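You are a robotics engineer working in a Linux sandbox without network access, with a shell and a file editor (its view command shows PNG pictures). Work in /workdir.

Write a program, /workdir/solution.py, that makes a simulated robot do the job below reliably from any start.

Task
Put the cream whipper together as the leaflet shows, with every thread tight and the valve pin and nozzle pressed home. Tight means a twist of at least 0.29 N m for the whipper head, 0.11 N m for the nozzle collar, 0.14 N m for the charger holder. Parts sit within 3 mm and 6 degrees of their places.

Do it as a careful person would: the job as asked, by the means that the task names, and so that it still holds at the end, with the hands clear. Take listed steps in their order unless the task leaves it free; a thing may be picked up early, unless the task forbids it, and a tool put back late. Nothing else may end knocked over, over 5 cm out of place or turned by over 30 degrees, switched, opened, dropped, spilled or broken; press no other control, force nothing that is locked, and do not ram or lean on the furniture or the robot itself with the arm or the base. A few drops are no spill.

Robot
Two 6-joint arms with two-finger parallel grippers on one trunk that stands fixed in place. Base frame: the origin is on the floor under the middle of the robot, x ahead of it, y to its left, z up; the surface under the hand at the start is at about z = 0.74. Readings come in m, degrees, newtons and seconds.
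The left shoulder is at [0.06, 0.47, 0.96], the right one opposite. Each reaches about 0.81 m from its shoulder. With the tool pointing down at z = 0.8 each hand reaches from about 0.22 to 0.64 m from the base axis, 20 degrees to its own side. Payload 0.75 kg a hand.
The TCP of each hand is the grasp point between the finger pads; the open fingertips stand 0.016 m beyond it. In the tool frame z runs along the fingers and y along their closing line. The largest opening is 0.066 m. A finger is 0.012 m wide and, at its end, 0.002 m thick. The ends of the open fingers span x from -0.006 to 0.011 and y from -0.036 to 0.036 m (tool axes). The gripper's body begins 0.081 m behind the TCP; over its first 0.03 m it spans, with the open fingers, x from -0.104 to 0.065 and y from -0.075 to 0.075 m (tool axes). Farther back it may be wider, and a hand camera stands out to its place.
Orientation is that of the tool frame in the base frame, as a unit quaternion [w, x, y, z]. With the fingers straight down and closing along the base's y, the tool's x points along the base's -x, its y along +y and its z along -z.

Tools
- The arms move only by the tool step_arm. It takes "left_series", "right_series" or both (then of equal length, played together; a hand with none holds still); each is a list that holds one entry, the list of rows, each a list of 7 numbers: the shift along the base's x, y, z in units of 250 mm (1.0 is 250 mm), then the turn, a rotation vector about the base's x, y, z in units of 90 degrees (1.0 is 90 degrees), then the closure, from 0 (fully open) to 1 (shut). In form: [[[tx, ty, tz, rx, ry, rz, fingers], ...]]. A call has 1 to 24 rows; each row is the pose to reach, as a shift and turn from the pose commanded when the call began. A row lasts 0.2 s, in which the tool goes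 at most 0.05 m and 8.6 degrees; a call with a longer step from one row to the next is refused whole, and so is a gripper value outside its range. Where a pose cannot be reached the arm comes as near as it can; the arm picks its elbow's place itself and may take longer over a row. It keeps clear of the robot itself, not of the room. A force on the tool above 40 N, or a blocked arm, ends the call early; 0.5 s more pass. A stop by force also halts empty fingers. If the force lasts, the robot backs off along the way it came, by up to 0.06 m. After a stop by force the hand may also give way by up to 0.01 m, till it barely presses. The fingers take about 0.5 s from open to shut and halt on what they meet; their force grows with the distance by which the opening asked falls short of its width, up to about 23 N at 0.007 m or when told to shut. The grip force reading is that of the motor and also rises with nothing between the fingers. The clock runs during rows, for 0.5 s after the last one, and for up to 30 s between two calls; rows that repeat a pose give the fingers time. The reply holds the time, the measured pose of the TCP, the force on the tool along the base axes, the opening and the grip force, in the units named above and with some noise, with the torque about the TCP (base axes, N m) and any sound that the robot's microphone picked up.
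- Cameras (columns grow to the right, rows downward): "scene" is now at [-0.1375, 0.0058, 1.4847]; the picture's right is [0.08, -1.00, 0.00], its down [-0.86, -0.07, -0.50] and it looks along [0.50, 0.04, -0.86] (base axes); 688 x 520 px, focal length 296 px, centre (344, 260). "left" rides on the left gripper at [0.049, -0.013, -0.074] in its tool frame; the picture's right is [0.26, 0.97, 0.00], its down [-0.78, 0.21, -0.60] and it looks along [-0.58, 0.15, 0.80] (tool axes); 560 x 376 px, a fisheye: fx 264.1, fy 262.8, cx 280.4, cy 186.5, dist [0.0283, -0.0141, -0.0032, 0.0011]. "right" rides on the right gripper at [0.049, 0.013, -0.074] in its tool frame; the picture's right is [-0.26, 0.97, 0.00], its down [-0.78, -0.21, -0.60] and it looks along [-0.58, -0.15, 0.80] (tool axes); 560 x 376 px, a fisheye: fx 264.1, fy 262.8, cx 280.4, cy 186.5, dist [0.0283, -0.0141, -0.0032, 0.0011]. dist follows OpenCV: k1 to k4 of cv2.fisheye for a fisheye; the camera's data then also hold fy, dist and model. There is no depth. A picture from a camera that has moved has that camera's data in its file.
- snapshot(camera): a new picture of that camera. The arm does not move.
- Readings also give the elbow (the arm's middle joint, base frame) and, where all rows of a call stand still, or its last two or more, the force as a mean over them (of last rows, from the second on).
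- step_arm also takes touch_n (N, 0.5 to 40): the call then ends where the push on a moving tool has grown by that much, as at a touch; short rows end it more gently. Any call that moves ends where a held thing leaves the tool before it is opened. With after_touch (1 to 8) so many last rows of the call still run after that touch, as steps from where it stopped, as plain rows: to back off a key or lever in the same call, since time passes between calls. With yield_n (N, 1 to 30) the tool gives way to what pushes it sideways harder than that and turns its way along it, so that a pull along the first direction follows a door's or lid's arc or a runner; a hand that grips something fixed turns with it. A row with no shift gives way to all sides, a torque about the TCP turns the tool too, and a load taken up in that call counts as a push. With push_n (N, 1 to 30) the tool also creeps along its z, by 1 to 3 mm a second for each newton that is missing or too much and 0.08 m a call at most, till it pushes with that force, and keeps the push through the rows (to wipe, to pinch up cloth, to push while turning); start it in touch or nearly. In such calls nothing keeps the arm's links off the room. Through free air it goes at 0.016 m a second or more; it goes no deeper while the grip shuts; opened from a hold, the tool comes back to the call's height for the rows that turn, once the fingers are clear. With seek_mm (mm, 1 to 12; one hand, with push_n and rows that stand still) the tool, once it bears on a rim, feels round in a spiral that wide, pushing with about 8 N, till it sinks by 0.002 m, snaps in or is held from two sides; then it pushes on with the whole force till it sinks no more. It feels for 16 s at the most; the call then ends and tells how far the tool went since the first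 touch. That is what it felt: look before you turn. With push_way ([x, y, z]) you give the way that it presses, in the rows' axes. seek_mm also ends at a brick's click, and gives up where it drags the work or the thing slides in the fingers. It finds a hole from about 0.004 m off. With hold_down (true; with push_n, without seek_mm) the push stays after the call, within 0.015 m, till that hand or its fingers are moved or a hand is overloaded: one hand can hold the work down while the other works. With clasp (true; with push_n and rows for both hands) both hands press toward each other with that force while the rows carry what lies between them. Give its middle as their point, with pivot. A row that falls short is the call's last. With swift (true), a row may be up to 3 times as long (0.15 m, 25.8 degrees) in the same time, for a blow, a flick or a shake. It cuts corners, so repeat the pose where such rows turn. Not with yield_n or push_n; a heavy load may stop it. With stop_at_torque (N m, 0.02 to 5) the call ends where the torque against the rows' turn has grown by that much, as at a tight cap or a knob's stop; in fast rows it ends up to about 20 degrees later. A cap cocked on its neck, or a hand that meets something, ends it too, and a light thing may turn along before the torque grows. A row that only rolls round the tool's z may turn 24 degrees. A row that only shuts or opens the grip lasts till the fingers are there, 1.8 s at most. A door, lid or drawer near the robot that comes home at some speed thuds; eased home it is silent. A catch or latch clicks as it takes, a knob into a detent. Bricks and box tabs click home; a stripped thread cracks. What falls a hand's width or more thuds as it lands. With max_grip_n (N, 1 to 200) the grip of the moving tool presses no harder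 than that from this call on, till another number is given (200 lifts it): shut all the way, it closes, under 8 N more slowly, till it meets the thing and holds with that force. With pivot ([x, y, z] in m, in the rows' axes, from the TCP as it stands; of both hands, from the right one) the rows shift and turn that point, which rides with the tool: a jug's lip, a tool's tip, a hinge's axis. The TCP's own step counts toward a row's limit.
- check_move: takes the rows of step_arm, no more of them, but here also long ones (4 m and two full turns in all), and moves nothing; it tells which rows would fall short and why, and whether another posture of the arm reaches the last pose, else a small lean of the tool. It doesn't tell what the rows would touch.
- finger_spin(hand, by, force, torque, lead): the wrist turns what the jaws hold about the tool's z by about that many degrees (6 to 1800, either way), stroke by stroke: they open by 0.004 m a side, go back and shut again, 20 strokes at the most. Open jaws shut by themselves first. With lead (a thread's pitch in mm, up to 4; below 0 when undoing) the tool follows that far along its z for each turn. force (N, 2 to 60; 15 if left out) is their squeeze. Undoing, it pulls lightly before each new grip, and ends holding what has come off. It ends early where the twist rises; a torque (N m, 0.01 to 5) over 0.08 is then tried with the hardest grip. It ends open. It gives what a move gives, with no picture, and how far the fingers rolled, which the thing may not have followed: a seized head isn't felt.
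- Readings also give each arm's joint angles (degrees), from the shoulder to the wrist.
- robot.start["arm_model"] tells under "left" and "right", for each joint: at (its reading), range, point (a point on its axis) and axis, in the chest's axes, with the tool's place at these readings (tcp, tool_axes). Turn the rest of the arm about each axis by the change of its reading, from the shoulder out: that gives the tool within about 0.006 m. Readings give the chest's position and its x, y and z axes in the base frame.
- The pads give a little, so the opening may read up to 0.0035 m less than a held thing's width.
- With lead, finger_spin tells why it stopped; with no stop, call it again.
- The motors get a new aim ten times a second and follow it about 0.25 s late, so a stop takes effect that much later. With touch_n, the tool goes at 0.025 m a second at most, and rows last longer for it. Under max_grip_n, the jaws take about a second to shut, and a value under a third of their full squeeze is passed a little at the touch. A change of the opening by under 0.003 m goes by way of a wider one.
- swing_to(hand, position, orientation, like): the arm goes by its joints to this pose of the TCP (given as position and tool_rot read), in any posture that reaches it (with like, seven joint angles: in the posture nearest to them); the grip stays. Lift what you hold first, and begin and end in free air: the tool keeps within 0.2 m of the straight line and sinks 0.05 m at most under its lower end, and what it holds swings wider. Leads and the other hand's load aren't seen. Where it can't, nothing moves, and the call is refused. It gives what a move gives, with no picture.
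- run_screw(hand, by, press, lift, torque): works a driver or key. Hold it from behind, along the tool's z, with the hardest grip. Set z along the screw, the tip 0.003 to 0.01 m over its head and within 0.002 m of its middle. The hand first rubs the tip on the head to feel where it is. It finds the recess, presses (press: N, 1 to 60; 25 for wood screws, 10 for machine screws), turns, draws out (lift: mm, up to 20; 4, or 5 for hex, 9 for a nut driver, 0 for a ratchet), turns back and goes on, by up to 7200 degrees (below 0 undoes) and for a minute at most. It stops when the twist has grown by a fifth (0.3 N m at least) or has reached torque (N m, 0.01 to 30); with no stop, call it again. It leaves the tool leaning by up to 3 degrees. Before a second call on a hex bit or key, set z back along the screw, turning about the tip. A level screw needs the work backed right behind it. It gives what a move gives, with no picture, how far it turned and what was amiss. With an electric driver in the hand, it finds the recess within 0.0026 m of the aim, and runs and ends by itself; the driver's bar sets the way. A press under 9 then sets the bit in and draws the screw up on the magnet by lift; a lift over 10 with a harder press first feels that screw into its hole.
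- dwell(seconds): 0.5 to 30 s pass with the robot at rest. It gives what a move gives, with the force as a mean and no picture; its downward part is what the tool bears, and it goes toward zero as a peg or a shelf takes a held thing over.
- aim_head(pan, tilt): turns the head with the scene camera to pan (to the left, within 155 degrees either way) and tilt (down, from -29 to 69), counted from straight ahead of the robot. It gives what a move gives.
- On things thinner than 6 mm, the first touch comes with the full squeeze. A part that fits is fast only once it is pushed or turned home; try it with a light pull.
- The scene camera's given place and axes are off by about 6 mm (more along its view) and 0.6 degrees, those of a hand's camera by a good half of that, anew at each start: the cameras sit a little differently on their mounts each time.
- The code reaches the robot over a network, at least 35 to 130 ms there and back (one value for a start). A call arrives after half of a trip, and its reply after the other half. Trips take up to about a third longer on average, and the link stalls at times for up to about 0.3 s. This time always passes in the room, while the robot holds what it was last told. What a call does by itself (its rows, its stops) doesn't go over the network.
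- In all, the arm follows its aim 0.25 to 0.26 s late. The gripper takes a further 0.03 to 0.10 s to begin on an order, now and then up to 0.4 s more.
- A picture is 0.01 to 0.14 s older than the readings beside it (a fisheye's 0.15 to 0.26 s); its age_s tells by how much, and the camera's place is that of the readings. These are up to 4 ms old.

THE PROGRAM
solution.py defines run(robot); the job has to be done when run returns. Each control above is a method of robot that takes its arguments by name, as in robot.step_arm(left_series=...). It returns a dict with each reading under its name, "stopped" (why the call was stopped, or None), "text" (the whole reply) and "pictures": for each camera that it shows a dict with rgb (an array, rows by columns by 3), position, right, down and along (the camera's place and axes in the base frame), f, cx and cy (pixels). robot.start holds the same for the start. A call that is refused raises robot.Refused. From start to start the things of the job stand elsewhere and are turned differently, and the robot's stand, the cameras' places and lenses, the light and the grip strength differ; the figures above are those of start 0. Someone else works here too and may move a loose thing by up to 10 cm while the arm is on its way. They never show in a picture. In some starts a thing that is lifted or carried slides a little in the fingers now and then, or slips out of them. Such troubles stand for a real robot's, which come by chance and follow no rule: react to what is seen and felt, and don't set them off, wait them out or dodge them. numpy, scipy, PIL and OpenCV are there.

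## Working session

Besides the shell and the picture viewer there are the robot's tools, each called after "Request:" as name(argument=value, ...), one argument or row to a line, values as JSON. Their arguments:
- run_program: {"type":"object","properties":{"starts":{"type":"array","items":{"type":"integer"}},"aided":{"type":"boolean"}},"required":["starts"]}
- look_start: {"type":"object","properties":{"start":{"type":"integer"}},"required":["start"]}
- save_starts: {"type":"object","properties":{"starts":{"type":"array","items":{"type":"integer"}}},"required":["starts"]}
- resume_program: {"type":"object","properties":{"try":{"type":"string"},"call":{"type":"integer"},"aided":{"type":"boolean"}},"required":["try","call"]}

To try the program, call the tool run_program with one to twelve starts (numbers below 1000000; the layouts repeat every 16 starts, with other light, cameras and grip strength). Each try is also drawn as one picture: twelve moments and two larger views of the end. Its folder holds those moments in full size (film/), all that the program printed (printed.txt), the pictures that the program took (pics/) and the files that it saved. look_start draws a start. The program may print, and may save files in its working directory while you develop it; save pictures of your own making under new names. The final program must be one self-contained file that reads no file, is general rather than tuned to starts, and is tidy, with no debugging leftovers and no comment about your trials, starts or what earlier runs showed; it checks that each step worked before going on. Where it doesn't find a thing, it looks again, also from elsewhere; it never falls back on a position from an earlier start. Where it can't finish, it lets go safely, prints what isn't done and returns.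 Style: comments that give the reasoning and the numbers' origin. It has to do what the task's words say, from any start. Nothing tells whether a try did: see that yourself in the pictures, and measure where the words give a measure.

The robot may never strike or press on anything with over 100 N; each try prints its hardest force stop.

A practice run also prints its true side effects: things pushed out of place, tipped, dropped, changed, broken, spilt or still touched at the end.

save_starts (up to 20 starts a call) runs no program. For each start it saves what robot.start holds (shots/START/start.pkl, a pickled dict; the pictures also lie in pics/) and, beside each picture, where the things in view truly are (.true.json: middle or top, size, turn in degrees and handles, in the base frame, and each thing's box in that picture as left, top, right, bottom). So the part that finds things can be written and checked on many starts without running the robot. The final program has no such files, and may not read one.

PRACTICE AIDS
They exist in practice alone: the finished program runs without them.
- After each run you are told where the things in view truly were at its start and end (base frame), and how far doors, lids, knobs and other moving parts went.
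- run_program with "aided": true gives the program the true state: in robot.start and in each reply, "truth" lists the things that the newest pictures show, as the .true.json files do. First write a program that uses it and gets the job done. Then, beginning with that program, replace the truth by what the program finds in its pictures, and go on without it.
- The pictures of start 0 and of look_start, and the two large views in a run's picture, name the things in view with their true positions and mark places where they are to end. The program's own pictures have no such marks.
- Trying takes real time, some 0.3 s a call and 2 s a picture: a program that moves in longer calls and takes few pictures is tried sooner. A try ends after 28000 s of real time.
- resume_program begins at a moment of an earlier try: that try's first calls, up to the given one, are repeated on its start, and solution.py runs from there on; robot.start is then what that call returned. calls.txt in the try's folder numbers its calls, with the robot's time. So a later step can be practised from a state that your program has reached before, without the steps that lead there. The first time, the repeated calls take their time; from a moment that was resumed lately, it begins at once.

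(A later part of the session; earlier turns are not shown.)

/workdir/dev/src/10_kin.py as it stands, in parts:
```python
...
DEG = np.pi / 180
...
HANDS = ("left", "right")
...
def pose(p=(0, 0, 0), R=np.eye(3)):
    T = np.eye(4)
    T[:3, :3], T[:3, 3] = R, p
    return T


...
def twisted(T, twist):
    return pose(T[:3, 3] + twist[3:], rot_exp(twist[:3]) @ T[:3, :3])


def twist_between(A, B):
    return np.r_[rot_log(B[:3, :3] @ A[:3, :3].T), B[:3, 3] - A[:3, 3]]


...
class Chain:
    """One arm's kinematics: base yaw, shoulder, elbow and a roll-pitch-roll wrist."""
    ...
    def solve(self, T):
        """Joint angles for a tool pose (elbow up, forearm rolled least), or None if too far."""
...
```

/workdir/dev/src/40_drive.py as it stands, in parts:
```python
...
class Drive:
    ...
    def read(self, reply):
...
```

```bash
cd /workdir && ls -la . dev dev/src runs
```

```text
.:
total 44
drwxr-xr-x  7 agent agent  4096 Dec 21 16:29 .
drwxr-xr-x 22 root  root   4096 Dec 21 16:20 ..
drwxr-xr-x  3 agent agent  4096 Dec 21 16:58 dev
drwxr-xr-x  2 agent agent  4096 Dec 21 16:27 pics
drwxr-xr-x 20 agent agent  4096 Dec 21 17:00 runs
drwxr-xr-x 18 agent agent  4096 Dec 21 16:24 shots
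-rw-r--r--  1 agent agent 11659 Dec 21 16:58 solution.py
drwxr-xr-x  3 agent agent  4096 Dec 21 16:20 start0

dev:
total 208844
drwxr-xr-x 3 agent agent      4096 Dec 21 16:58 .
drwxr-xr-x 7 agent agent      4096 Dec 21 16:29 ..
-rw-r--r-- 1 agent agent      7914 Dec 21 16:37 ba.py
-rw-r--r-- 1 agent agent 106883719 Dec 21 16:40 ba1.pkl
-rw-r--r-- 1 agent agent       769 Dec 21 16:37 ba1.py
-rw-r--r-- 1 agent agent      1332 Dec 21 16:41 ba2.py
-rw-r--r-- 1 agent agent  35624452 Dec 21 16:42 ba2_0.pkl
-rw-r--r-- 1 agent agent  35625096 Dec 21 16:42 ba2_1.pkl
-rw-r--r-- 1 agent agent  35622278 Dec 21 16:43 ba2_5.pkl
-rw-r--r-- 1 agent agent      1868 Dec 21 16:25 base0.py
-rw-r--r-- 1 agent agent      2464 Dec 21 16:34 cam.py
-rw-r--r-- 1 agent agent      1982 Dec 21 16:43 em.py
-rw-r--r-- 1 agent agent      2802 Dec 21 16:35 fit0.py
-rw-r--r-- 1 agent agent       647 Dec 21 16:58 hook.py
-rw-r--r-- 1 agent agent      3687 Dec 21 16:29 kin.py
-rw-r--r-- 1 agent agent       573 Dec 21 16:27 mont.py
-rw-r--r-- 1 agent agent       145 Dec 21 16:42 o1.txt
-rw-r--r-- 1 agent agent       799 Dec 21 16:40 ov.py
-rw-r--r-- 1 agent agent      1015 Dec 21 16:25 p1.py
-rw-r--r-- 1 agent agent      1730 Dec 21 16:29 p2.py
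-rw-r--r-- 1 agent agent      2470 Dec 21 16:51 p3.py
-rw-r--r-- 1 agent agent      1411 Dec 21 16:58 p4.py
drwxr-xr-x 2 agent agent      4096 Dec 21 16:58 src

dev/src:
total 24
drwxr-xr-x 2 agent agent 4096 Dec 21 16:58 .
drwxr-xr-x 3 agent agent 4096 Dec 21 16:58 ..
-rw-r--r-- 1 agent agent 5376 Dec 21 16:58 10_kin.py
-rw-r--r-- 1 agent agent 4225 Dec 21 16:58 40_drive.py

runs:
total 80
drwxr-xr-x 20 agent agent 4096 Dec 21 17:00 .
drwxr-xr-x  7 agent agent 4096 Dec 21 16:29 ..
drwxr-xr-x  4 agent agent 4096 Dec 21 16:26 002_start0
drwxr-xr-x  4 agent agent 4096 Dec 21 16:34 003_start0
drwxr-xr-x  4 agent agent 4096 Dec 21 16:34 003_start1
drwxr-xr-x  4 agent agent 4096 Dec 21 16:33 003_start5
drwxr-xr-x  4 agent agent 4096 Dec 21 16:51 004_start1
drwxr-xr-x  4 agent agent 4096 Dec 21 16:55 005_start1
drwxr-xr-x  4 agent agent 4096 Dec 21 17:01 006_start0
drwxr-xr-x  4 agent agent 4096 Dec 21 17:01 006_start1
drwxr-xr-x  4 agent agent 4096 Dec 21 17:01 006_start10
drwxr-xr-x  4 agent agent 4096 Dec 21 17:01 006_start11
drwxr-xr-x  4 agent agent 4096 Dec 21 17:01 006_start2
drwxr-xr-x  4 agent agent 4096 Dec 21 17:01 006_start3
drwxr-xr-x  4 agent agent 4096 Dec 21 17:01 006_start4
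drwxr-xr-x  4 agent agent 4096 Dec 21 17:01 006_start5
drwxr-xr-x  4 agent agent 4096 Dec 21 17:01 006_start6
drwxr-xr-x  4 agent agent 4096 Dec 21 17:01 006_start7
drwxr-xr-x  4 agent agent 4096 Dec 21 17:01 006_start8
drwxr-xr-x  4 agent agent 4096 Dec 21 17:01 006_start9
```

```bash
cd /workdir && cat dev/src/10_kin.py dev/src/40_drive.py dev/hook.py dev/p4.py
```

```text
import numpy as np
import cv2
from scipy.spatial.transform import Rotation

MM = 0.001
DEG = np.pi / 180
UP = np.array([0.0, 0.0, 1.0])
DOWN = np.diag([-1.0, 1.0, -1.0])  # fingers straight down, closing along the base's y
HANDS = ("left", "right")


class Trouble(Exception):
    """A step did not work out; whoever catches this looks again and retries, or gives up."""


# ---------------------------------------------------------------------------------------------
# Geometry. A pose is a 4 x 4 matrix; a twist is (rotation vector, shift) about a pose's origin.
# ---------------------------------------------------------------------------------------------

def rot_y(a):
    return np.array([[np.cos(a), 0, np.sin(a)], [0, 1, 0], [-np.sin(a), 0, np.cos(a)]])


def rot_z(a):
    return np.array([[np.cos(a), -np.sin(a), 0], [np.sin(a), np.cos(a), 0], [0, 0, 1]])


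def rot_exp(v):
    return cv2.Rodrigues(np.asarray(v, float))[0]


def rot_log(R):
    return Rotation.from_matrix(R).as_rotvec()


def skew(v):
    return np.array([[0, -v[2], v[1]], [v[2], 0, -v[0]], [-v[1], v[0], 0]])


def unit(v):
    return v / (np.linalg.norm(v, axis=-1, keepdims=True) + 1e-12)


def wrap(a):
    return (a + np.pi) % (2 * np.pi) - np.pi


def pose(p=(0, 0, 0), R=np.eye(3)):
    T = np.eye(4)
    T[:3, :3], T[:3, 3] = R, p
    return T


def inverse(T):
    return pose(-T[:3, :3].T @ T[:3, 3], T[:3, :3].T)


def carry(T, points):
    return np.asarray(points) @ T[:3, :3].T + T[:3, 3]


def shifted(T, d):
    return pose(T[:3, 3] + d, T[:3, :3])


def twisted(T, twist):
    return pose(T[:3, 3] + twist[3:], rot_exp(twist[:3]) @ T[:3, :3])


def twist_between(A, B):
    return np.r_[rot_log(B[:3, :3] @ A[:3, :3].T), B[:3, 3] - A[:3, 3]]


def turn_onto(a, b):
    """The smallest rotation that takes direction a to direction b."""
    axis = np.cross(a, b)
    return rot_exp(unit(axis) * np.arctan2(np.linalg.norm(axis), a @ b))


def yaw_of(T):
    return np.arctan2(T[1, 0], T[0, 0])


class Chain:
    """One arm's kinematics: base yaw, shoulder, elbow and a roll-pitch-roll wrist."""

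    def __init__(self, model, chest):
        real = [0, 1, 3, 4, 5, 6]  # the model's third joint is a dummy
        at = np.array(model["at"])[real] * DEG
        point = np.array(model["point"]) + chest
        self.limits = np.array(model["range"])[real] * DEG
        self.sign = np.sign(model["axis"][0][2])  # the two arms count mirrored
        self.shoulder = point[1]
        upper = point[3] - point[1]
        self.upper = np.linalg.norm(upper)
        self.fore = np.linalg.norm(point[5] - point[3])
        self.hand = np.linalg.norm(np.array(model["tcp"]) + chest - point[5])
        # The elbow sits off the upper arm's line by a fixed angle.
        self.bend = np.arctan2(upper[:2] @ unit(point[5, :2] - point[1, :2]), upper[2]) - at[1]

    def frames(self, q):
        """The joints' axes, a point on each of them, and the tool's pose."""
        base = rot_z(self.sign * q[0])
        elbow = self.shoulder + (base @ rot_y(q[1] + self.bend))[:, 2] * self.upper
        fore = base @ rot_y(q[1] + q[2])
        wrist = elbow + fore[:, 2] * self.fore
        rolled = fore @ rot_z(self.sign * q[3])
        tool = rolled @ rot_y(q[4]) @ rot_z(self.sign * q[5])
        axes = np.array([self.sign * UP, base[:, 1], base[:, 1], self.sign * fore[:, 2],
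                         rolled[:, 1], self.sign * tool[:, 2]])
        points = np.array([self.shoulder, self.shoulder, elbow, wrist, wrist, wrist])
        return axes, points, pose(wrist + tool[:, 2] * self.hand, tool)

    def forward(self, q):
        return self.frames(q)[2]

    def jacobian(self, q):
        axes, points, T = self.frames(q)
        return np.vstack([axes.T, np.cross(axes, T[:3, 3] - points).T])

    def solve(self, T):
        """Joint angles for a tool pose (elbow up, forearm rolled least), or None if too far."""
        w = T[:3, 3] - self.hand * T[:3, 2] - self.shoulder
        c = (w @ w - self.upper ** 2 - self.fore ** 2) / (2 * self.upper * self.fore)
        if abs(c) > 1:
            return None
        elbow, heading = np.arccos(c), np.arctan2(w[1], w[0])
        lean = np.arctan2(np.hypot(w[0], w[1]), w[2]) - np.arctan2(
            self.fore * np.sin(elbow), self.upper + self.fore * np.cos(elbow))
        M = (rot_z(heading) @ rot_y(lean + elbow)).T @ T[:3, :3]
        side = 1.0 if M[0, 2] >= 0 else -1.0
        return np.array([self.sign * heading, lean - self.bend, elbow + self.bend,
                         self.sign * np.arctan2(side * M[1, 2], side * M[0, 2]),
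                         side * np.arccos(np.clip(M[2, 2], -1, 1)),
                         self.sign * np.arctan2(side * M[2, 1], -side * M[2, 0])])

    def room(self, q):
        """The least angle to a joint's end; a nearly stretched elbow counts as an end."""
        stretch = (q[2] - self.bend - 12 * DEG) / 2
        return min((q - self.limits[:, 0]).min(), (self.limits[:, 1] - q).min(), stretch)

    def blend(self, q, T):
        """Joint readings come in 0.1 degree and the pose in 0.1 mm: this uses the best of both."""
        weight = 1 / np.r_[[0.08 * DEG] * 3, [0.1 * MM] * 3]
        J = self.jacobian(q) * weight[:, None]
        miss = twist_between(self.forward(q), T) * weight
        return q + np.linalg.solve(J.T @ J + np.eye(6) / (0.1 * DEG) ** 2, J.T @ miss)


# ---------------------------------------------------------------------------------------------
# Driving the joints.
# ---------------------------------------------------------------------------------------------

# A joint stands still until its aim leads it by this much (friction over stiffness, measured
# with slow steps to and fro). At the fingers that is up to 6 mm, so every row carries the lead.
SLACK = np.array([0.27, 0.78, 0.62, 0.30, 0.35, 0.35]) * DEG
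OPEN = 0.066


class Drive:
    """Moves one arm along paths of joint angles, as the motors read them."""

    def __init__(self, link, hand):
        self.link, self.hand = link, hand
        start = link.robot.start
        self.chain = Chain(start["arm_model"][hand], np.array(start["chest position"]))
        self.closure = 0.0
        self.lead = np.zeros(6)  # commanded minus read angles
        self.q = None
        self.read(start)

    def read(self, reply):
        w, x, y, z = reply[self.hand + "_tool_rot"]
        T = pose(reply[self.hand + "_position"], Rotation.from_quat([x, y, z, w]).as_matrix())
        q = self.chain.blend(np.delete(reply[self.hand + "_joint angles"], 2) * DEG, T)
        if self.q is not None:
            self.lead -= q - self.q
        self.q = q
        self.width = reply[self.hand + "_gripper_width"]
        self.force = np.array(reply[self.hand + "_ft_force"])
        self.moment = np.array(reply[self.hand + "_moment"])

    def rows(self, aims, hold):
        now = self.chain.forward(self.q + self.lead)
        rows = []
        for aim in aims:
            twist = twist_between(now, self.chain.forward(aim))
            rows.append([*(twist[3:] / 0.25), *(twist[:3] / (90 * DEG)), self.closure])
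        return rows + rows[-1:] * hold

    def play(self, rows, **options):
        rows = [[float(v) for v in row] for row in rows]
        return self.link.call("step_arm", **{self.hand + "_series": [rows]}, **options)

    def follow(self, path, pace=0.04, hold=0, **options):
        """Runs along a dense joint path at `pace` m a row. Returns why it stopped, or None."""
        path = np.array(path)
        poses = [self.chain.forward(q) for q in path]
        steps = np.array([twist_between(a, b) for a, b in zip(poses, poses[1:])])
        # A row may go 50 mm and 8.6 degrees; the rest is kept for the change of lead.
        cost = np.maximum(np.linalg.norm(steps[:, 3:], axis=1) / min(pace, 0.034),
                          np.linalg.norm(steps[:, :3], axis=1) / (6 * DEG)) + 1e-9
        cost = np.r_[0, np.cumsum(cost)]
        marks = np.linspace(0, cost[-1], int(np.ceil(cost[-1])) + 1)
        knots = np.array([np.interp(marks, cost, path[:, j]) for j in range(6)]).T
        aims, lead, resting = [], self.lead.copy(), knots[0].copy()
        for q in knots[1:]:
            # Joints that have under 0.03 degree to go are left where friction holds them.
            going = abs(q - resting) > 0.03 * DEG
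            lead = np.where(going, SLACK * np.sign(q - resting), np.clip(lead, -SLACK, SLACK))
            resting = np.where(going, q, resting)
            aims.append(resting + lead)
        while aims:
            part, aims = aims[:22], aims[22:]
            before, rows = self.q, self.rows(part, 0 if aims else hold)
            held = self.lead
            self.lead = part[-1] - self.q
            try:
                reply = self.play(rows, **options)
            except self.link.robot.Refused as why:
                self.lead = held
                return str(why)
            stop = reply["stopped"] or ("out of reach" if "out of reach" in reply["text"] else None)
            if stop:
                self.lead = SLACK * np.clip((self.q - before) / SLACK, -1, 1)
                return stop
        return None


class Link:
    """The one door to the robot: every reply updates both arms' readings."""

    def __init__(self, robot):
        self.robot = robot
        self.drives = {hand: Drive(self, hand) for hand in HANDS}

    def call(self, tool, **arguments):
        reply = getattr(self.robot, tool)(**arguments)
        if "left_position" in reply:
            for drive in self.drives.values():
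                drive.read(reply)
        return reply


# ---- practice hook (never in the final file)
import pickle, atexit, time as _time
LOG=[]
_call0=Link.call
def _call(self,tool,**a):
    t0=_time.time()
    r=_call0(self,tool,**a)
    LOG.append(dict(tool=tool,a=a,r=r,q={h:d.q.copy() for h,d in self.drives.items()},w={h:d.width for h,d in self.drives.items()},lead={h:d.lead.copy() for h,d in self.drives.items()},dt=_time.time()-t0))
    return r
Link.call=_call
def dump(robot): pickle.dump(dict(start=robot.start,log=LOG),open('log.pkl','wb'))
def truth(robot):
    d={}
    for r in [robot.start]+[e['r'] for e in LOG]:
        for t in r.get('truth',[]) or []: d[t['name']]=t
    return d
def run(robot):
    L=Link(robot)
    def go(h,T):
        d=L.drives[h]; q=d.chain.solve(T)
        if q is None or d.chain.room(q)<0: print('unreach',h,T[:3,3]); return False
        s=d.follow(np.linspace(d.q,q,40),hold=2)
        print(h,s,np.round((d.q-q)/DEG,2),np.round(d.lead/SLACK,1)); return True
    def gaze(p,t,yaw):
        p=np.array(p); return pose(p,turn_onto(-UP,unit(np.array(t)-p))@rot_z(yaw*DEG)@DOWN)
    park={'left':pose([0.22,0.40,1.05],rot_z(-20*DEG)@DOWN),'right':pose([0.22,-0.40,1.05],rot_z(20*DEG)@DOWN)}
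    for h in HANDS: go(h,park[h])
    r=L.call('aim_head',pan=0,tilt=55); print(list(r['pictures']))
    L.call('snapshot',camera='scene')
    c=np.array(truth(robot)['cream whipper parts tray']['centre']); z=.74
    V={'left':[([0.30,0.30,1.0],c,-75),([c[0]-.1,c[1]+.02,1.02],c+[-.02,0,0],0),([0.36,0.08,1.0],c+[0,.08,0],50),([0.45,0.22,0.99],c+[.1,0,0],-20),([0.42,0.3,0.99],c+[-.05,.05,0],-150)],
       'right':[([0.30,-0.08,1.02],c,10),([0.42,-0.1,1.0],c+[0,-.03,0],95),([0.32,-0.14,1.02],[0.45,-0.08,z],0),([0.42,-0.25,1.02],[0.40,-0.12,z],150),([0.27,-0.2,1.02],[0.33,-0.15,z],-30)]}
    for h in HANDS:
        for k,v in enumerate(V[h]):
            if go(h,gaze(*v)): L.call('snapshot',camera=h)
            if k==1:
                d=L.drives[h]; d.closure=.6; d.play([[0]*6+[.6]]*3); L.call('snapshot',camera=h); d.closure=0.
        go(h,park[h])
    dump(robot)
```

```bash
cd /workdir && export OMP_NUM_THREADS=1 OPENBLAS_NUM_THREADS=1 && cat runs/006_start1/printed.txt | head -50; cat > dev/an1.py <<'E'
import pickle,numpy as np
exec(open('dev/src/10_kin.py').read())
D=pickle.load(open('runs/006_start1/log.pkl','rb'))
st=D['start']
ch={h:Chain(st['arm_model'][h],np.array(st['chest position'])) for h in HANDS}
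def rd(r,h):
    w,x,y,z=r[h+'_tool_rot']; return pose(r[h+'_position'],Rotation.from_quat([x,y,z,w]).as_matrix())
prev={h:rd(st,h) for h in HANDS}; cmd=dict(prev)
np.set_printoptions(precision=2,suppress=True,linewidth=200)
for e in D['log']:
    if e['tool']!='step_arm': continue
    h='left' if 'left_series' in e['a'] else 'right'
    rows=np.array(e['a'][h+'_series'][0]); r=rows[-1]
    tw=np.r_[r[3:6]*90*DEG,r[:3]*.25]
    cmd[h]=twisted(cmd[h],tw)
    m=rd(e['r'],h)
    qc=ch[h].solve(cmd[h])
    d=twist_between(m,cmd[h])
    print(h,len(rows),'rot',np.linalg.norm(tw[:3])/DEG,'cmd-meas',d[:3]/DEG,d[3:]*1e3,'qc-q',(qc-e['q'][h])/DEG,'lead',e['lead'][h]/DEG)
E
python3 dev/an1.py
```

```text
left None [-1.54 -0.84 -0.69  1.26  1.17 -1.38] [ 4.7  0.1  2.1 -3.3 -4.3  2.9]
right None [-0.73 -0.9  -0.11  0.29  0.5  -0.66] [ 1.7  0.2  1.2 -1.9 -2.4  0.9]
[]
left None [-1.54  0.63 -0.7   0.76  2.65 -0.91] [ 4.7  0.2  2.1 -1.5 -8.6  1.6]
left None [ 0.18 -0.29  0.44  0.12 -0.08 -0.19] [ 0.3  1.4 -1.7 -1.4  1.2  1.5]
left None [ 0.6   0.05  0.93 -1.08 -0.28 -0.1 ] [-1.2  0.9 -2.5  2.6  1.8  1.3]
left None [-0.63  0.21  0.35  1.29  0.45 -1.09] [ 1.3 -1.3  0.4 -3.3 -2.3  2.1]
left None [ 0.06  1.17 -2.   -0.6   2.69  1.07] [-1.2 -0.5  2.2  3.  -6.7 -4. ]
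left None [-1.28 -0.83 -0.61  0.87  1.3  -1.01] [ 5.7  0.1  2.  -3.9 -2.7  3.9]
right None [ 0.39  0.4   0.07 -0.5  -0.49  1.2 ] [-0.4  0.5 -1.1  2.7  0.4 -2.4]
right None [-0.59  1.19 -0.84  0.93  1.66 -0.72] [ 1.2 -0.5  0.4 -2.1 -3.8  1. ]
right None [ 0.13 -0.33  0.69 -0.36 -0.33  0.01] [ 0.5 -0.6 -0.1  0.2 -0.1  1. ]
right None [-0.4   1.28 -1.28  0.18  2.25  0.08] [ 0.5 -0.6  1.1  0.4 -5.4 -1.2]
right None [ 0.6  -0.59  0.37 -1.15  0.16  1.11] [-1.2 -0.2  0.4  2.8 -1.5 -2.2]
right None [-1.1  -0.91 -0.14  0.99  0.83 -1.08] [ 3.1  0.2  1.2 -2.3 -1.4  2.1]
left 13 rot 19.817372570771745 cmd-meas [ 0.89 -0.49 -0.18] [ 0.87 -0.8  -7.09] qc-q [ 1.24  0.05  1.32 -0.96 -1.53  0.97] lead [ 1.27  0.06  1.31 -0.99 -1.52  1.03]
right 9 rot 19.878394989486782 cmd-meas [-0.43 -0.23  0.13] [ 0.91 -0.23 -4.19] qc-q [ 0.45  0.07  0.76 -0.55 -0.9   0.31] lead [ 0.46  0.12  0.73 -0.56 -0.85  0.31]
left 14 rot 65.28585301872496 cmd-meas [ 0.39 -1.03  0.54] [ 0.84 -1.6  -6.62] qc-q [ 1.24  0.16  1.32 -0.42 -2.97  0.48] lead [ 1.27  0.15  1.32 -0.46 -3.    0.56]
left 16 rot 75.3811743489618 cmd-meas [ 0.45 -0.06  0.41] [ 2.96 -3.1  -1.3 ] qc-q [ 0.08  1.05 -1.03 -0.42  0.39  0.51] lead [ 0.09  1.07 -1.06 -0.42  0.43  0.54]
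left 3 rot 0.0 cmd-meas [ 0.24 -0.17  0.27] [ 2.46 -2.8  -2.1 ] qc-q [ 0.1   0.86 -0.62 -0.41 -0.02  0.5 ] lead [ 0.11  0.88 -0.65 -0.42  0.02  0.52]
left 12 rot 55.04710971655383 cmd-meas [-0.71  0.38  0.85] [ 0.99 -1.46 -0.29] qc-q [-0.32  0.69 -1.48  0.77  0.57  0.44] lead [-0.33  0.73 -1.55  0.78  0.63  0.45]
left 17 rot 78.74791886007027 cmd-meas [ 0.05 -1.52  0.25] [0.46 0.02 6.45] qc-q [ 0.35 -1.    0.29 -0.94 -0.82  0.68] lead [ 0.36 -0.99  0.27 -0.99 -0.8   0.74]
left 24 rot 126.18418268115225 cmd-meas [-1.16 -1.52  0.32] [ 2.59 -0.74 -3.74] qc-q [-0.33 -0.38  1.36  0.88 -2.31 -1.42] lead [-0.33 -0.39  1.38  0.9  -2.34 -1.42]
left 22 rot 126.48136704976503 cmd-meas [ 1.07 -0.14 -0.09] [-1.46 -0.32 -6.82] qc-q [ 1.38 -0.14  1.37 -1.   -1.03  1.26] lead [ 1.41 -0.13  1.37 -1.03 -1.03  1.31]
left 3 rot 5.835417225502002 cmd-meas [ 1.22 -0.11 -0.12] [-0.81 -0.28 -6.6 ] qc-q [ 1.51  0.04  1.24 -1.14 -0.96  1.3 ] lead [ 1.55  0.05  1.23 -1.17 -0.95  1.36]
right 13 rot 42.45334328941457 cmd-meas [0.38 0.05 0.31] [1.19 2.83 1.78] qc-q [-0.09  0.36 -0.64  0.72  0.05 -0.75] lead [-0.12  0.38 -0.69  0.8   0.14 -0.85]
right 16 rot 80.45648899155833 cmd-meas [ 0.03 -1.25 -0.67] [1.87 1.2  1.77] qc-q [ 0.3  -0.41  0.25 -0.54 -1.32  0.31] lead [ 0.32 -0.41  0.22 -0.63 -1.31  0.37]
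right 3 rot 0.0 cmd-meas [-0.06 -1.51 -0.67] [1.67 1.8  1.37] qc-q [ 0.46 -0.46  0.35 -0.75 -1.62  0.38] lead [ 0.48 -0.46  0.31 -0.84 -1.61  0.44]
right 19 rot 92.20822224650263 cmd-meas [ 0.65 -0.17 -0.17] [-1.02  0.57  3.64] qc-q [ 0.16 -0.47 -0.02 -0.01 -0.07  0.43] lead [ 0.14 -0.45 -0.07  0.06 -0.02  0.34]
right 22 rot 124.34942875016621 cmd-meas [ 0.38 -1.57 -0.35] [ 2.35  2.24 -0.1 ] qc-q [ 0.3  -0.46  0.67 -0.19 -1.92  0.06] lead [ 0.33 -0.47  0.68 -0.25 -1.95  0.09]
right 6 rot 23.32017450890694 cmd-meas [ 0.59 -1.64 -0.29] [2.78 1.8  0.4 ] qc-q [ 0.12 -0.47  0.63  0.16 -1.84 -0.43] lead [ 0.13 -0.5   0.66  0.12 -1.9  -0.43]
right 22 rot 130.80595781242428 cmd-meas [ 0.3  -0.6  -0.09] [-0.05  0.94  1.37] qc-q [ 0.32 -0.34  0.19 -0.38 -0.55  0.5 ] lead [ 0.31 -0.31  0.14 -0.36 -0.47  0.47]
right 10 rot 47.8931399574697 cmd-meas [0.71 0.27 0.3 ] [-0.48  0.7  -0.15] qc-q [-0.28 -0.2   0.27  0.77 -0.53 -0.67] lead [-0.33 -0.19  0.25  0.85 -0.51 -0.76]
right 11 rot 52.43531269684217 cmd-meas [-0.78  0.06  0.04] [-0.62 -0.18 -4.4 ] qc-q [ 0.82  0.09  0.79 -0.68 -0.52  0.74] lead [ 0.83  0.13  0.76 -0.69 -0.48  0.73]
```

```bash
cd /workdir && export OMP_NUM_THREADS=1 OPENBLAS_NUM_THREADS=1 && cat > dev/an1.py <<'E'
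import pickle,numpy as np,sys
from scipy.optimize import least_squares
exec(open('dev/src/10_kin.py').read())
np.set_printoptions(precision=2,suppress=True,linewidth=200)
SLACK = np.array([0.27, 0.78, 0.62, 0.30, 0.35, 0.35]) * DEG
def rd(r,h):
    w,x,y,z=r[h+'_tool_rot']; return pose(r[h+'_position'],Rotation.from_quat([x,y,z,w]).as_matrix())
for s in [1,2,3,4]:
  D=pickle.load(open(f'runs/006_start{s}/log.pkl','rb'))
  st=D['start']
  for h in HANDS:
    ch=Chain(st['arm_model'][h],np.array(st['chest position']))
    def res(x,show=False):
        cmd=twisted(rd(st,h),x[:6]); out=[]; qp=np.delete(st[h+'_joint angles'],2)*DEG
        for e in D['log']:
            if e['tool']!='step_arm' or h+'_series' not in e['a']: continue
            rows=np.array(e['a'][h+'_series'][0]); 
            qs=[ch.solve(twisted(cmd,np.r_[r[3:6]*90*DEG,r[:3]*.25])) for r in rows]
            r=rows[-1]
            cmd=twisted(cmd,np.r_[r[3:6]*90*DEG,r[:3]*.25])
            for q in qs: qp=np.clip(qp,q-x[6:],q+x[6:])
            hold=np.allclose(rows[-1],rows[-2]) and np.any(rows[-1][:6]!=0)
            if hold:
                out.append((e['q'][h]-qp)/DEG)
                if show: print('   lead',(qs[-1]-e['q'][h])/DEG,'res',out[-1])
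        return np.ravel(out)
    f=least_squares(res,np.r_[np.zeros(6),SLACK],x_scale=.01)
    print(s,h,'delta',f.x[:3]/DEG,f.x[3:6]*1e3,'slack',f.x[6:]/DEG,'rms',np.sqrt((f.fun.reshape(-1,6)**2).mean(0)))
    if s==1: res(f.x,True)
E
python3 dev/an1.py
```

```text
1 left delta [-1.06 -0.39  0.2 ] [0.1  0.48 6.23] slack [0.05 0.28 0.4  0.2  0.19 0.28] rms [0.13 0.54 0.32 0.17 0.28 0.09]
   lead [-0.15 -0.22  0.3   0.1  -0.66 -0.16] res [ 0.09 -0.06  0.1   0.1   0.47 -0.13]
   lead [ 0.1   0.2   0.08  0.41 -0.47 -0.34] res [-0.15  0.08  0.32 -0.22  0.28  0.06]
   lead [-0.11  0.12 -0.97 -0.13  0.07  0.25] res [ 0.16  0.16  0.57 -0.07  0.11  0.03]
   lead [-0.08 -0.34 -0.77  0.06  0.03  0.43] res [ 0.13  0.61  0.37 -0.26  0.16 -0.14]
   lead [-0.22 -1.53  0.05  0.45 -0.34 -0.29] res [ 0.17  1.25  0.35 -0.25  0.15  0.01]
   lead [-0.15 -0.04 -0.43  0.25 -0.16 -0.35] res [ 0.1   0.31  0.03 -0.05  0.34  0.06]
   lead [ 0.14 -0.24  0.21 -0.1  -0.1   0.18] res [-0.08 -0.03  0.19 -0.1   0.29  0.11]
1 right delta [ 0.49 -0.61  0.02] [0.24 0.13 4.37] slack [0.01 0.23 0.29 0.17 0.1  0.01] rms [0.16 0.42 0.31 0.22 0.29 0.31]
   lead [-0.08 -0.28  0.13 -0.08 -0.55 -0.23] res [0.07 0.05 0.15 0.18 0.45 0.22]
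   lead [-0.03 -0.12 -0.61  0.44 -0.29 -0.46] res [ 0.04  0.35  0.33 -0.27  0.19  0.46]
   lead [ 0.   -0.36 -0.42  0.11 -0.32  0.08] res [-0.01  0.59  0.13  0.06  0.43 -0.09]
   lead [ 0.27 -0.97 -0.06 -0.39 -0.22  0.57] res [-0.26  0.74  0.34  0.22  0.12 -0.56]
   lead [ 0.05 -0.04 -0.79  0.16 -0.13 -0.1 ] res [-0.06  0.27  0.5   0.01  0.24  0.09]
   lead [ 0.08 -0.62 -0.05  0.04 -0.3  -0.09] res [-0.08  0.39  0.34 -0.21  0.19  0.1 ]
   lead [ 0.29 -0.26  0.15 -0.22 -0.17  0.21] res [-0.3   0.03  0.13  0.39  0.27 -0.22]
2 left delta [-1.13 -0.52  0.16] [-0.05  0.99  9.32] slack [0.12 0.5  0.31 0.28 0.04 0.3 ] rms [0.14 0.66 0.3  0.32 0.26 0.27]
2 right delta [ 0.27 -0.68  0.01] [0.96 0.56 2.41] slack [0.08 0.35 0.33 0.24 0.06 0.14] rms [0.13 0.41 0.36 0.2  0.37 0.15]
3 left delta [-0.84 -0.66  0.4 ] [ 0.75 -0.26  6.91] slack [0.07 0.15 0.38 0.41 0.08 0.22] rms [0.29 0.51 0.32 0.33 0.35 0.13]
3 right delta [ 0.77 -0.57 -0.17] [0.96 0.72 3.89] slack [0.06 0.47 0.69 0.06 0.   0.03] rms [0.15 0.5  0.41 0.19 0.45 0.25]
4 left delta [-0.94 -0.4   0.13] [0.49 0.53 6.66] slack [0.12 0.26 0.43 0.29 0.19 0.45] rms [0.15 0.47 0.26 0.19 0.36 0.14]
4 right delta [ 0.61 -0.7  -0.17] [0.73 0.55 5.39] slack [0.02 0.27 0.19 0.31 0.04 0.04] rms [0.33 0.46 0.36 0.28 0.36 0.49]
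```

```bash
cd /workdir && export OMP_NUM_THREADS=1 OPENBLAS_NUM_THREADS=1 && cat dev/mont.py dev/cam.py; ls runs/006_start1 runs/006_start1/pics | head -60; python3 - <<'E'
import json,glob
for t in json.load(open(glob.glob('shots/1/pics/*scene.true.json')[0])).items(): print(t)
E
```

```text
import sys,cv2,numpy as np
# usage: mont.py out cols scale rot files...
out,cols,sc,rot=sys.argv[1],int(sys.argv[2]),float(sys.argv[3]),int(sys.argv[4])
ims=[]
for f in sys.argv[5:]:
    im=cv2.imread(f)
    if rot and im.shape[0]==376: im=cv2.rotate(im,cv2.ROTATE_180)
    im=cv2.resize(im,(int(560*sc),int(376*sc)),interpolation=cv2.INTER_CUBIC)
    cv2.putText(im,f.split('/')[-1],(4,14),0,0.5,(0,255,255),1)
    ims.append(im)
while len(ims)%cols: ims.append(np.zeros_like(ims[0]))
cv2.imwrite(out,np.vstack([np.hstack(ims[i:i+cols]) for i in range(0,len(ims),cols)]))
import numpy as np, cv2, pickle
from scipy.spatial.transform import Rotation as Rot
from scipy.ndimage import map_coordinates
class V:
    def __init__(s,pic):
        s.rgb=pic['rgb']; s.f=np.array([pic['f'],pic.get('fy',pic['f'])]); s.c=np.array([pic['cx'],pic['cy']])
        s.k=pic.get('dist') if pic.get('model')=='fisheye' else None
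        M=np.array([pic['right'],pic['down'],pic['along']],float).T
        u,_,vt=np.linalg.svd(M); s.R=u@vt; s.t=np.array(pic['position'],float)
        s.R0=s.R.copy(); s.t0=s.t.copy()
    def pc(s,X):
        if s.k is None: return X[...,:2]/np.maximum(X[...,2:],1e-3)*s.f+s.c
        r=np.hypot(X[...,0],X[...,1])+1e-12; th=np.arctan2(r,X[...,2]); t2=th*th; k=s.k
        td=th*(1+t2*(k[0]+t2*(k[1]+t2*(k[2]+t2*k[3]))))
        return X[...,:2]*(td/r)[...,None]*s.f+s.c
    def proj(s,P): return s.pc((np.asarray(P)-s.t)@s.R)
    def rayc(s,uv):
        m=(np.asarray(uv,float)-s.c)/s.f
        if s.k is None: d=np.concatenate([m,np.ones_like(m[...,:1])],-1); return d/np.linalg.norm(d,axis=-1,keepdims=True)
        td=np.linalg.norm(m,axis=-1)+1e-12; th=td.copy(); k=s.k
        for _ in range(8):
            t2=th*th; th=td/(1+t2*(k[0]+t2*(k[1]+t2*(k[2]+t2*k[3]))))
        return np.concatenate([m*(np.sin(th)/td)[...,None],np.cos(th)[...,None]],-1)
    def ray(s,uv): return s.rayc(uv)@s.R.T
    def onz(s,uv,z):
        d=s.ray(uv); return s.t+d*((z-s.t[2])/d[...,2])[...,None]
    def virt(s,P,half,n=400,up=(0,0,1)):
        z=np.asarray(P)-s.t; D=np.linalg.norm(z); z=z/D
        x=np.cross(z,up); x/=np.linalg.norm(x); y=np.cross(z,x)
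        g=np.linspace(-half,half,n); X=np.asarray(P)+g[None,:,None]*x+g[:,None,None]*y
        uv=s.proj(X).astype(np.float32)
        return cv2.remap(s.rgb,uv[...,0],uv[...,1],cv2.INTER_CUBIC),(x,y,g)
def views(path,cam=None,tag=None):
    L=pickle.load(open(path+'/log.pkl','rb')); out=[]
    for i,e in enumerate(L):
        if e['name']=='snap' and (cam is None or e['cam']==cam) and (tag is None or e['tag']==tag):
            v=V(e['r']['pictures'][e['cam']]); v.e=e; v.i=i; out.append(v)
    T={}
    for e in L:
        for t in e['r'].get('truth',[]) or []: T.setdefault(t['name'],t)
    return out,T
def save(n,im): cv2.imwrite('/workdir/pics/'+n,np.ascontiguousarray(im[...,::-1]))
def grid(ims,cols):
    ims=list(ims)
    while len(ims)%cols: ims.append(np.zeros_like(ims[0]))
    return np.vstack([np.hstack(ims[i:i+cols]) for i in range(0,len(ims),cols)])
runs/006_start1:
calls.txt
film
film.png
log.pkl
pics
printed.txt
solution.py

runs/006_start1/pics:
000_left.json
000_left.png
000_right.json
000_right.png
000_scene.json
000_scene.png
005_scene.json
005_scene.png
007_left.json
007_left.png
010_left.json
010_left.png
012_left.json
012_left.png
014_left.json
014_left.png
017_left.json
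017_left.png
020_left.json
020_left.png
025_right.json
025_right.png
028_right.json
028_right.png
030_right.json
030_right.png
033_right.json
033_right.png
037_right.json
037_right.png
041_right.json
041_right.png
('time_s', 0.0)
('things', [{'name': 'whipper bottle', 'centre': [0.341, -0.13, 0.816], 'size': [0.066, 0.066, 0.152], 'yaw': 74.0, 'tilt': 0, 'foot_top_z': [0.74, 0.892], 'box': [421, 284, 461, 339]}, {'name': 'neck gasket', 'centre': [0.368, 0.174, 0.748], 'size': [0.06, 0.06, 0.008], 'yaw': 97.0, 'tilt': 0, 'foot_top_z': [0.744, 0.752], 'box': [307, 289, 330, 310]}, {'name': 'neck sieve', 'centre': [0.458, 0.22, 0.76], 'size': [0.047, 0.047, 0.032], 'yaw': -56.0, 'tilt': 0, 'foot_top_z': [0.744, 0.776], 'box': [301, 258, 318, 277]}, {'name': 'whipper head', 'centre': [0.441, 0.036, 0.766], 'size': [0.06, 0.066, 0.045], 'yaw': -134.0, 'tilt': 0, 'foot_top_z': [0.744, 0.789], 'box': [362, 270, 385, 295]}, {'name': 'valve pin', 'centre': [0.263, 0.008, 0.751], 'size': [0.012, 0.012, 0.022], 'yaw': 65.0, 'tilt': 0, 'foot_top_z': [0.74, 0.762], 'box': [373, 341, 379, 349]}, {'name': 'nozzle collar', 'centre': [0.539, 0.224, 0.76], 'size': [0.024, 0.024, 0.039], 'yaw': -19.0, 'tilt': 0, 'foot_top_z': [0.74, 0.779], 'box': [311, 241, 319, 254]}, {'name': 'piping nozzle', 'centre': [0.479, -0.192, 0.755], 'size': [0.018, 0.018, 0.03], 'yaw': -83.0, 'tilt': 0, 'foot_top_z': [0.74, 0.77], 'box': [455, 280, 463, 291]}, {'name': 'charger holder', 'centre': [0.281, 0.103, 0.783], 'size': [0.025, 0.025, 0.087], 'yaw': 51.0, 'tilt': 0, 'foot_top_z': [0.74, 0.827], 'box': [333, 312, 343, 339]}, {'name': 'cream whipper parts tray', 'centre': [0.41, 0.13, 0.749], 'size': [0.27, 0.19, 0.018], 'yaw': -90.0, 'tilt': 0, 'foot_top_z': [0.74, 0.758], 'box': [280, 256, 391, 328]}, {'name':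 'cream whipper leaflet', 'centre': [0.645, -0.07, 0.873], 'size': [0.42, 0.193, 0.265], 'yaw': -85.0, 'tilt': 0, 'foot_top_z': [0.74, 1.005], 'box': [345, 152, 514, 268]}])
```

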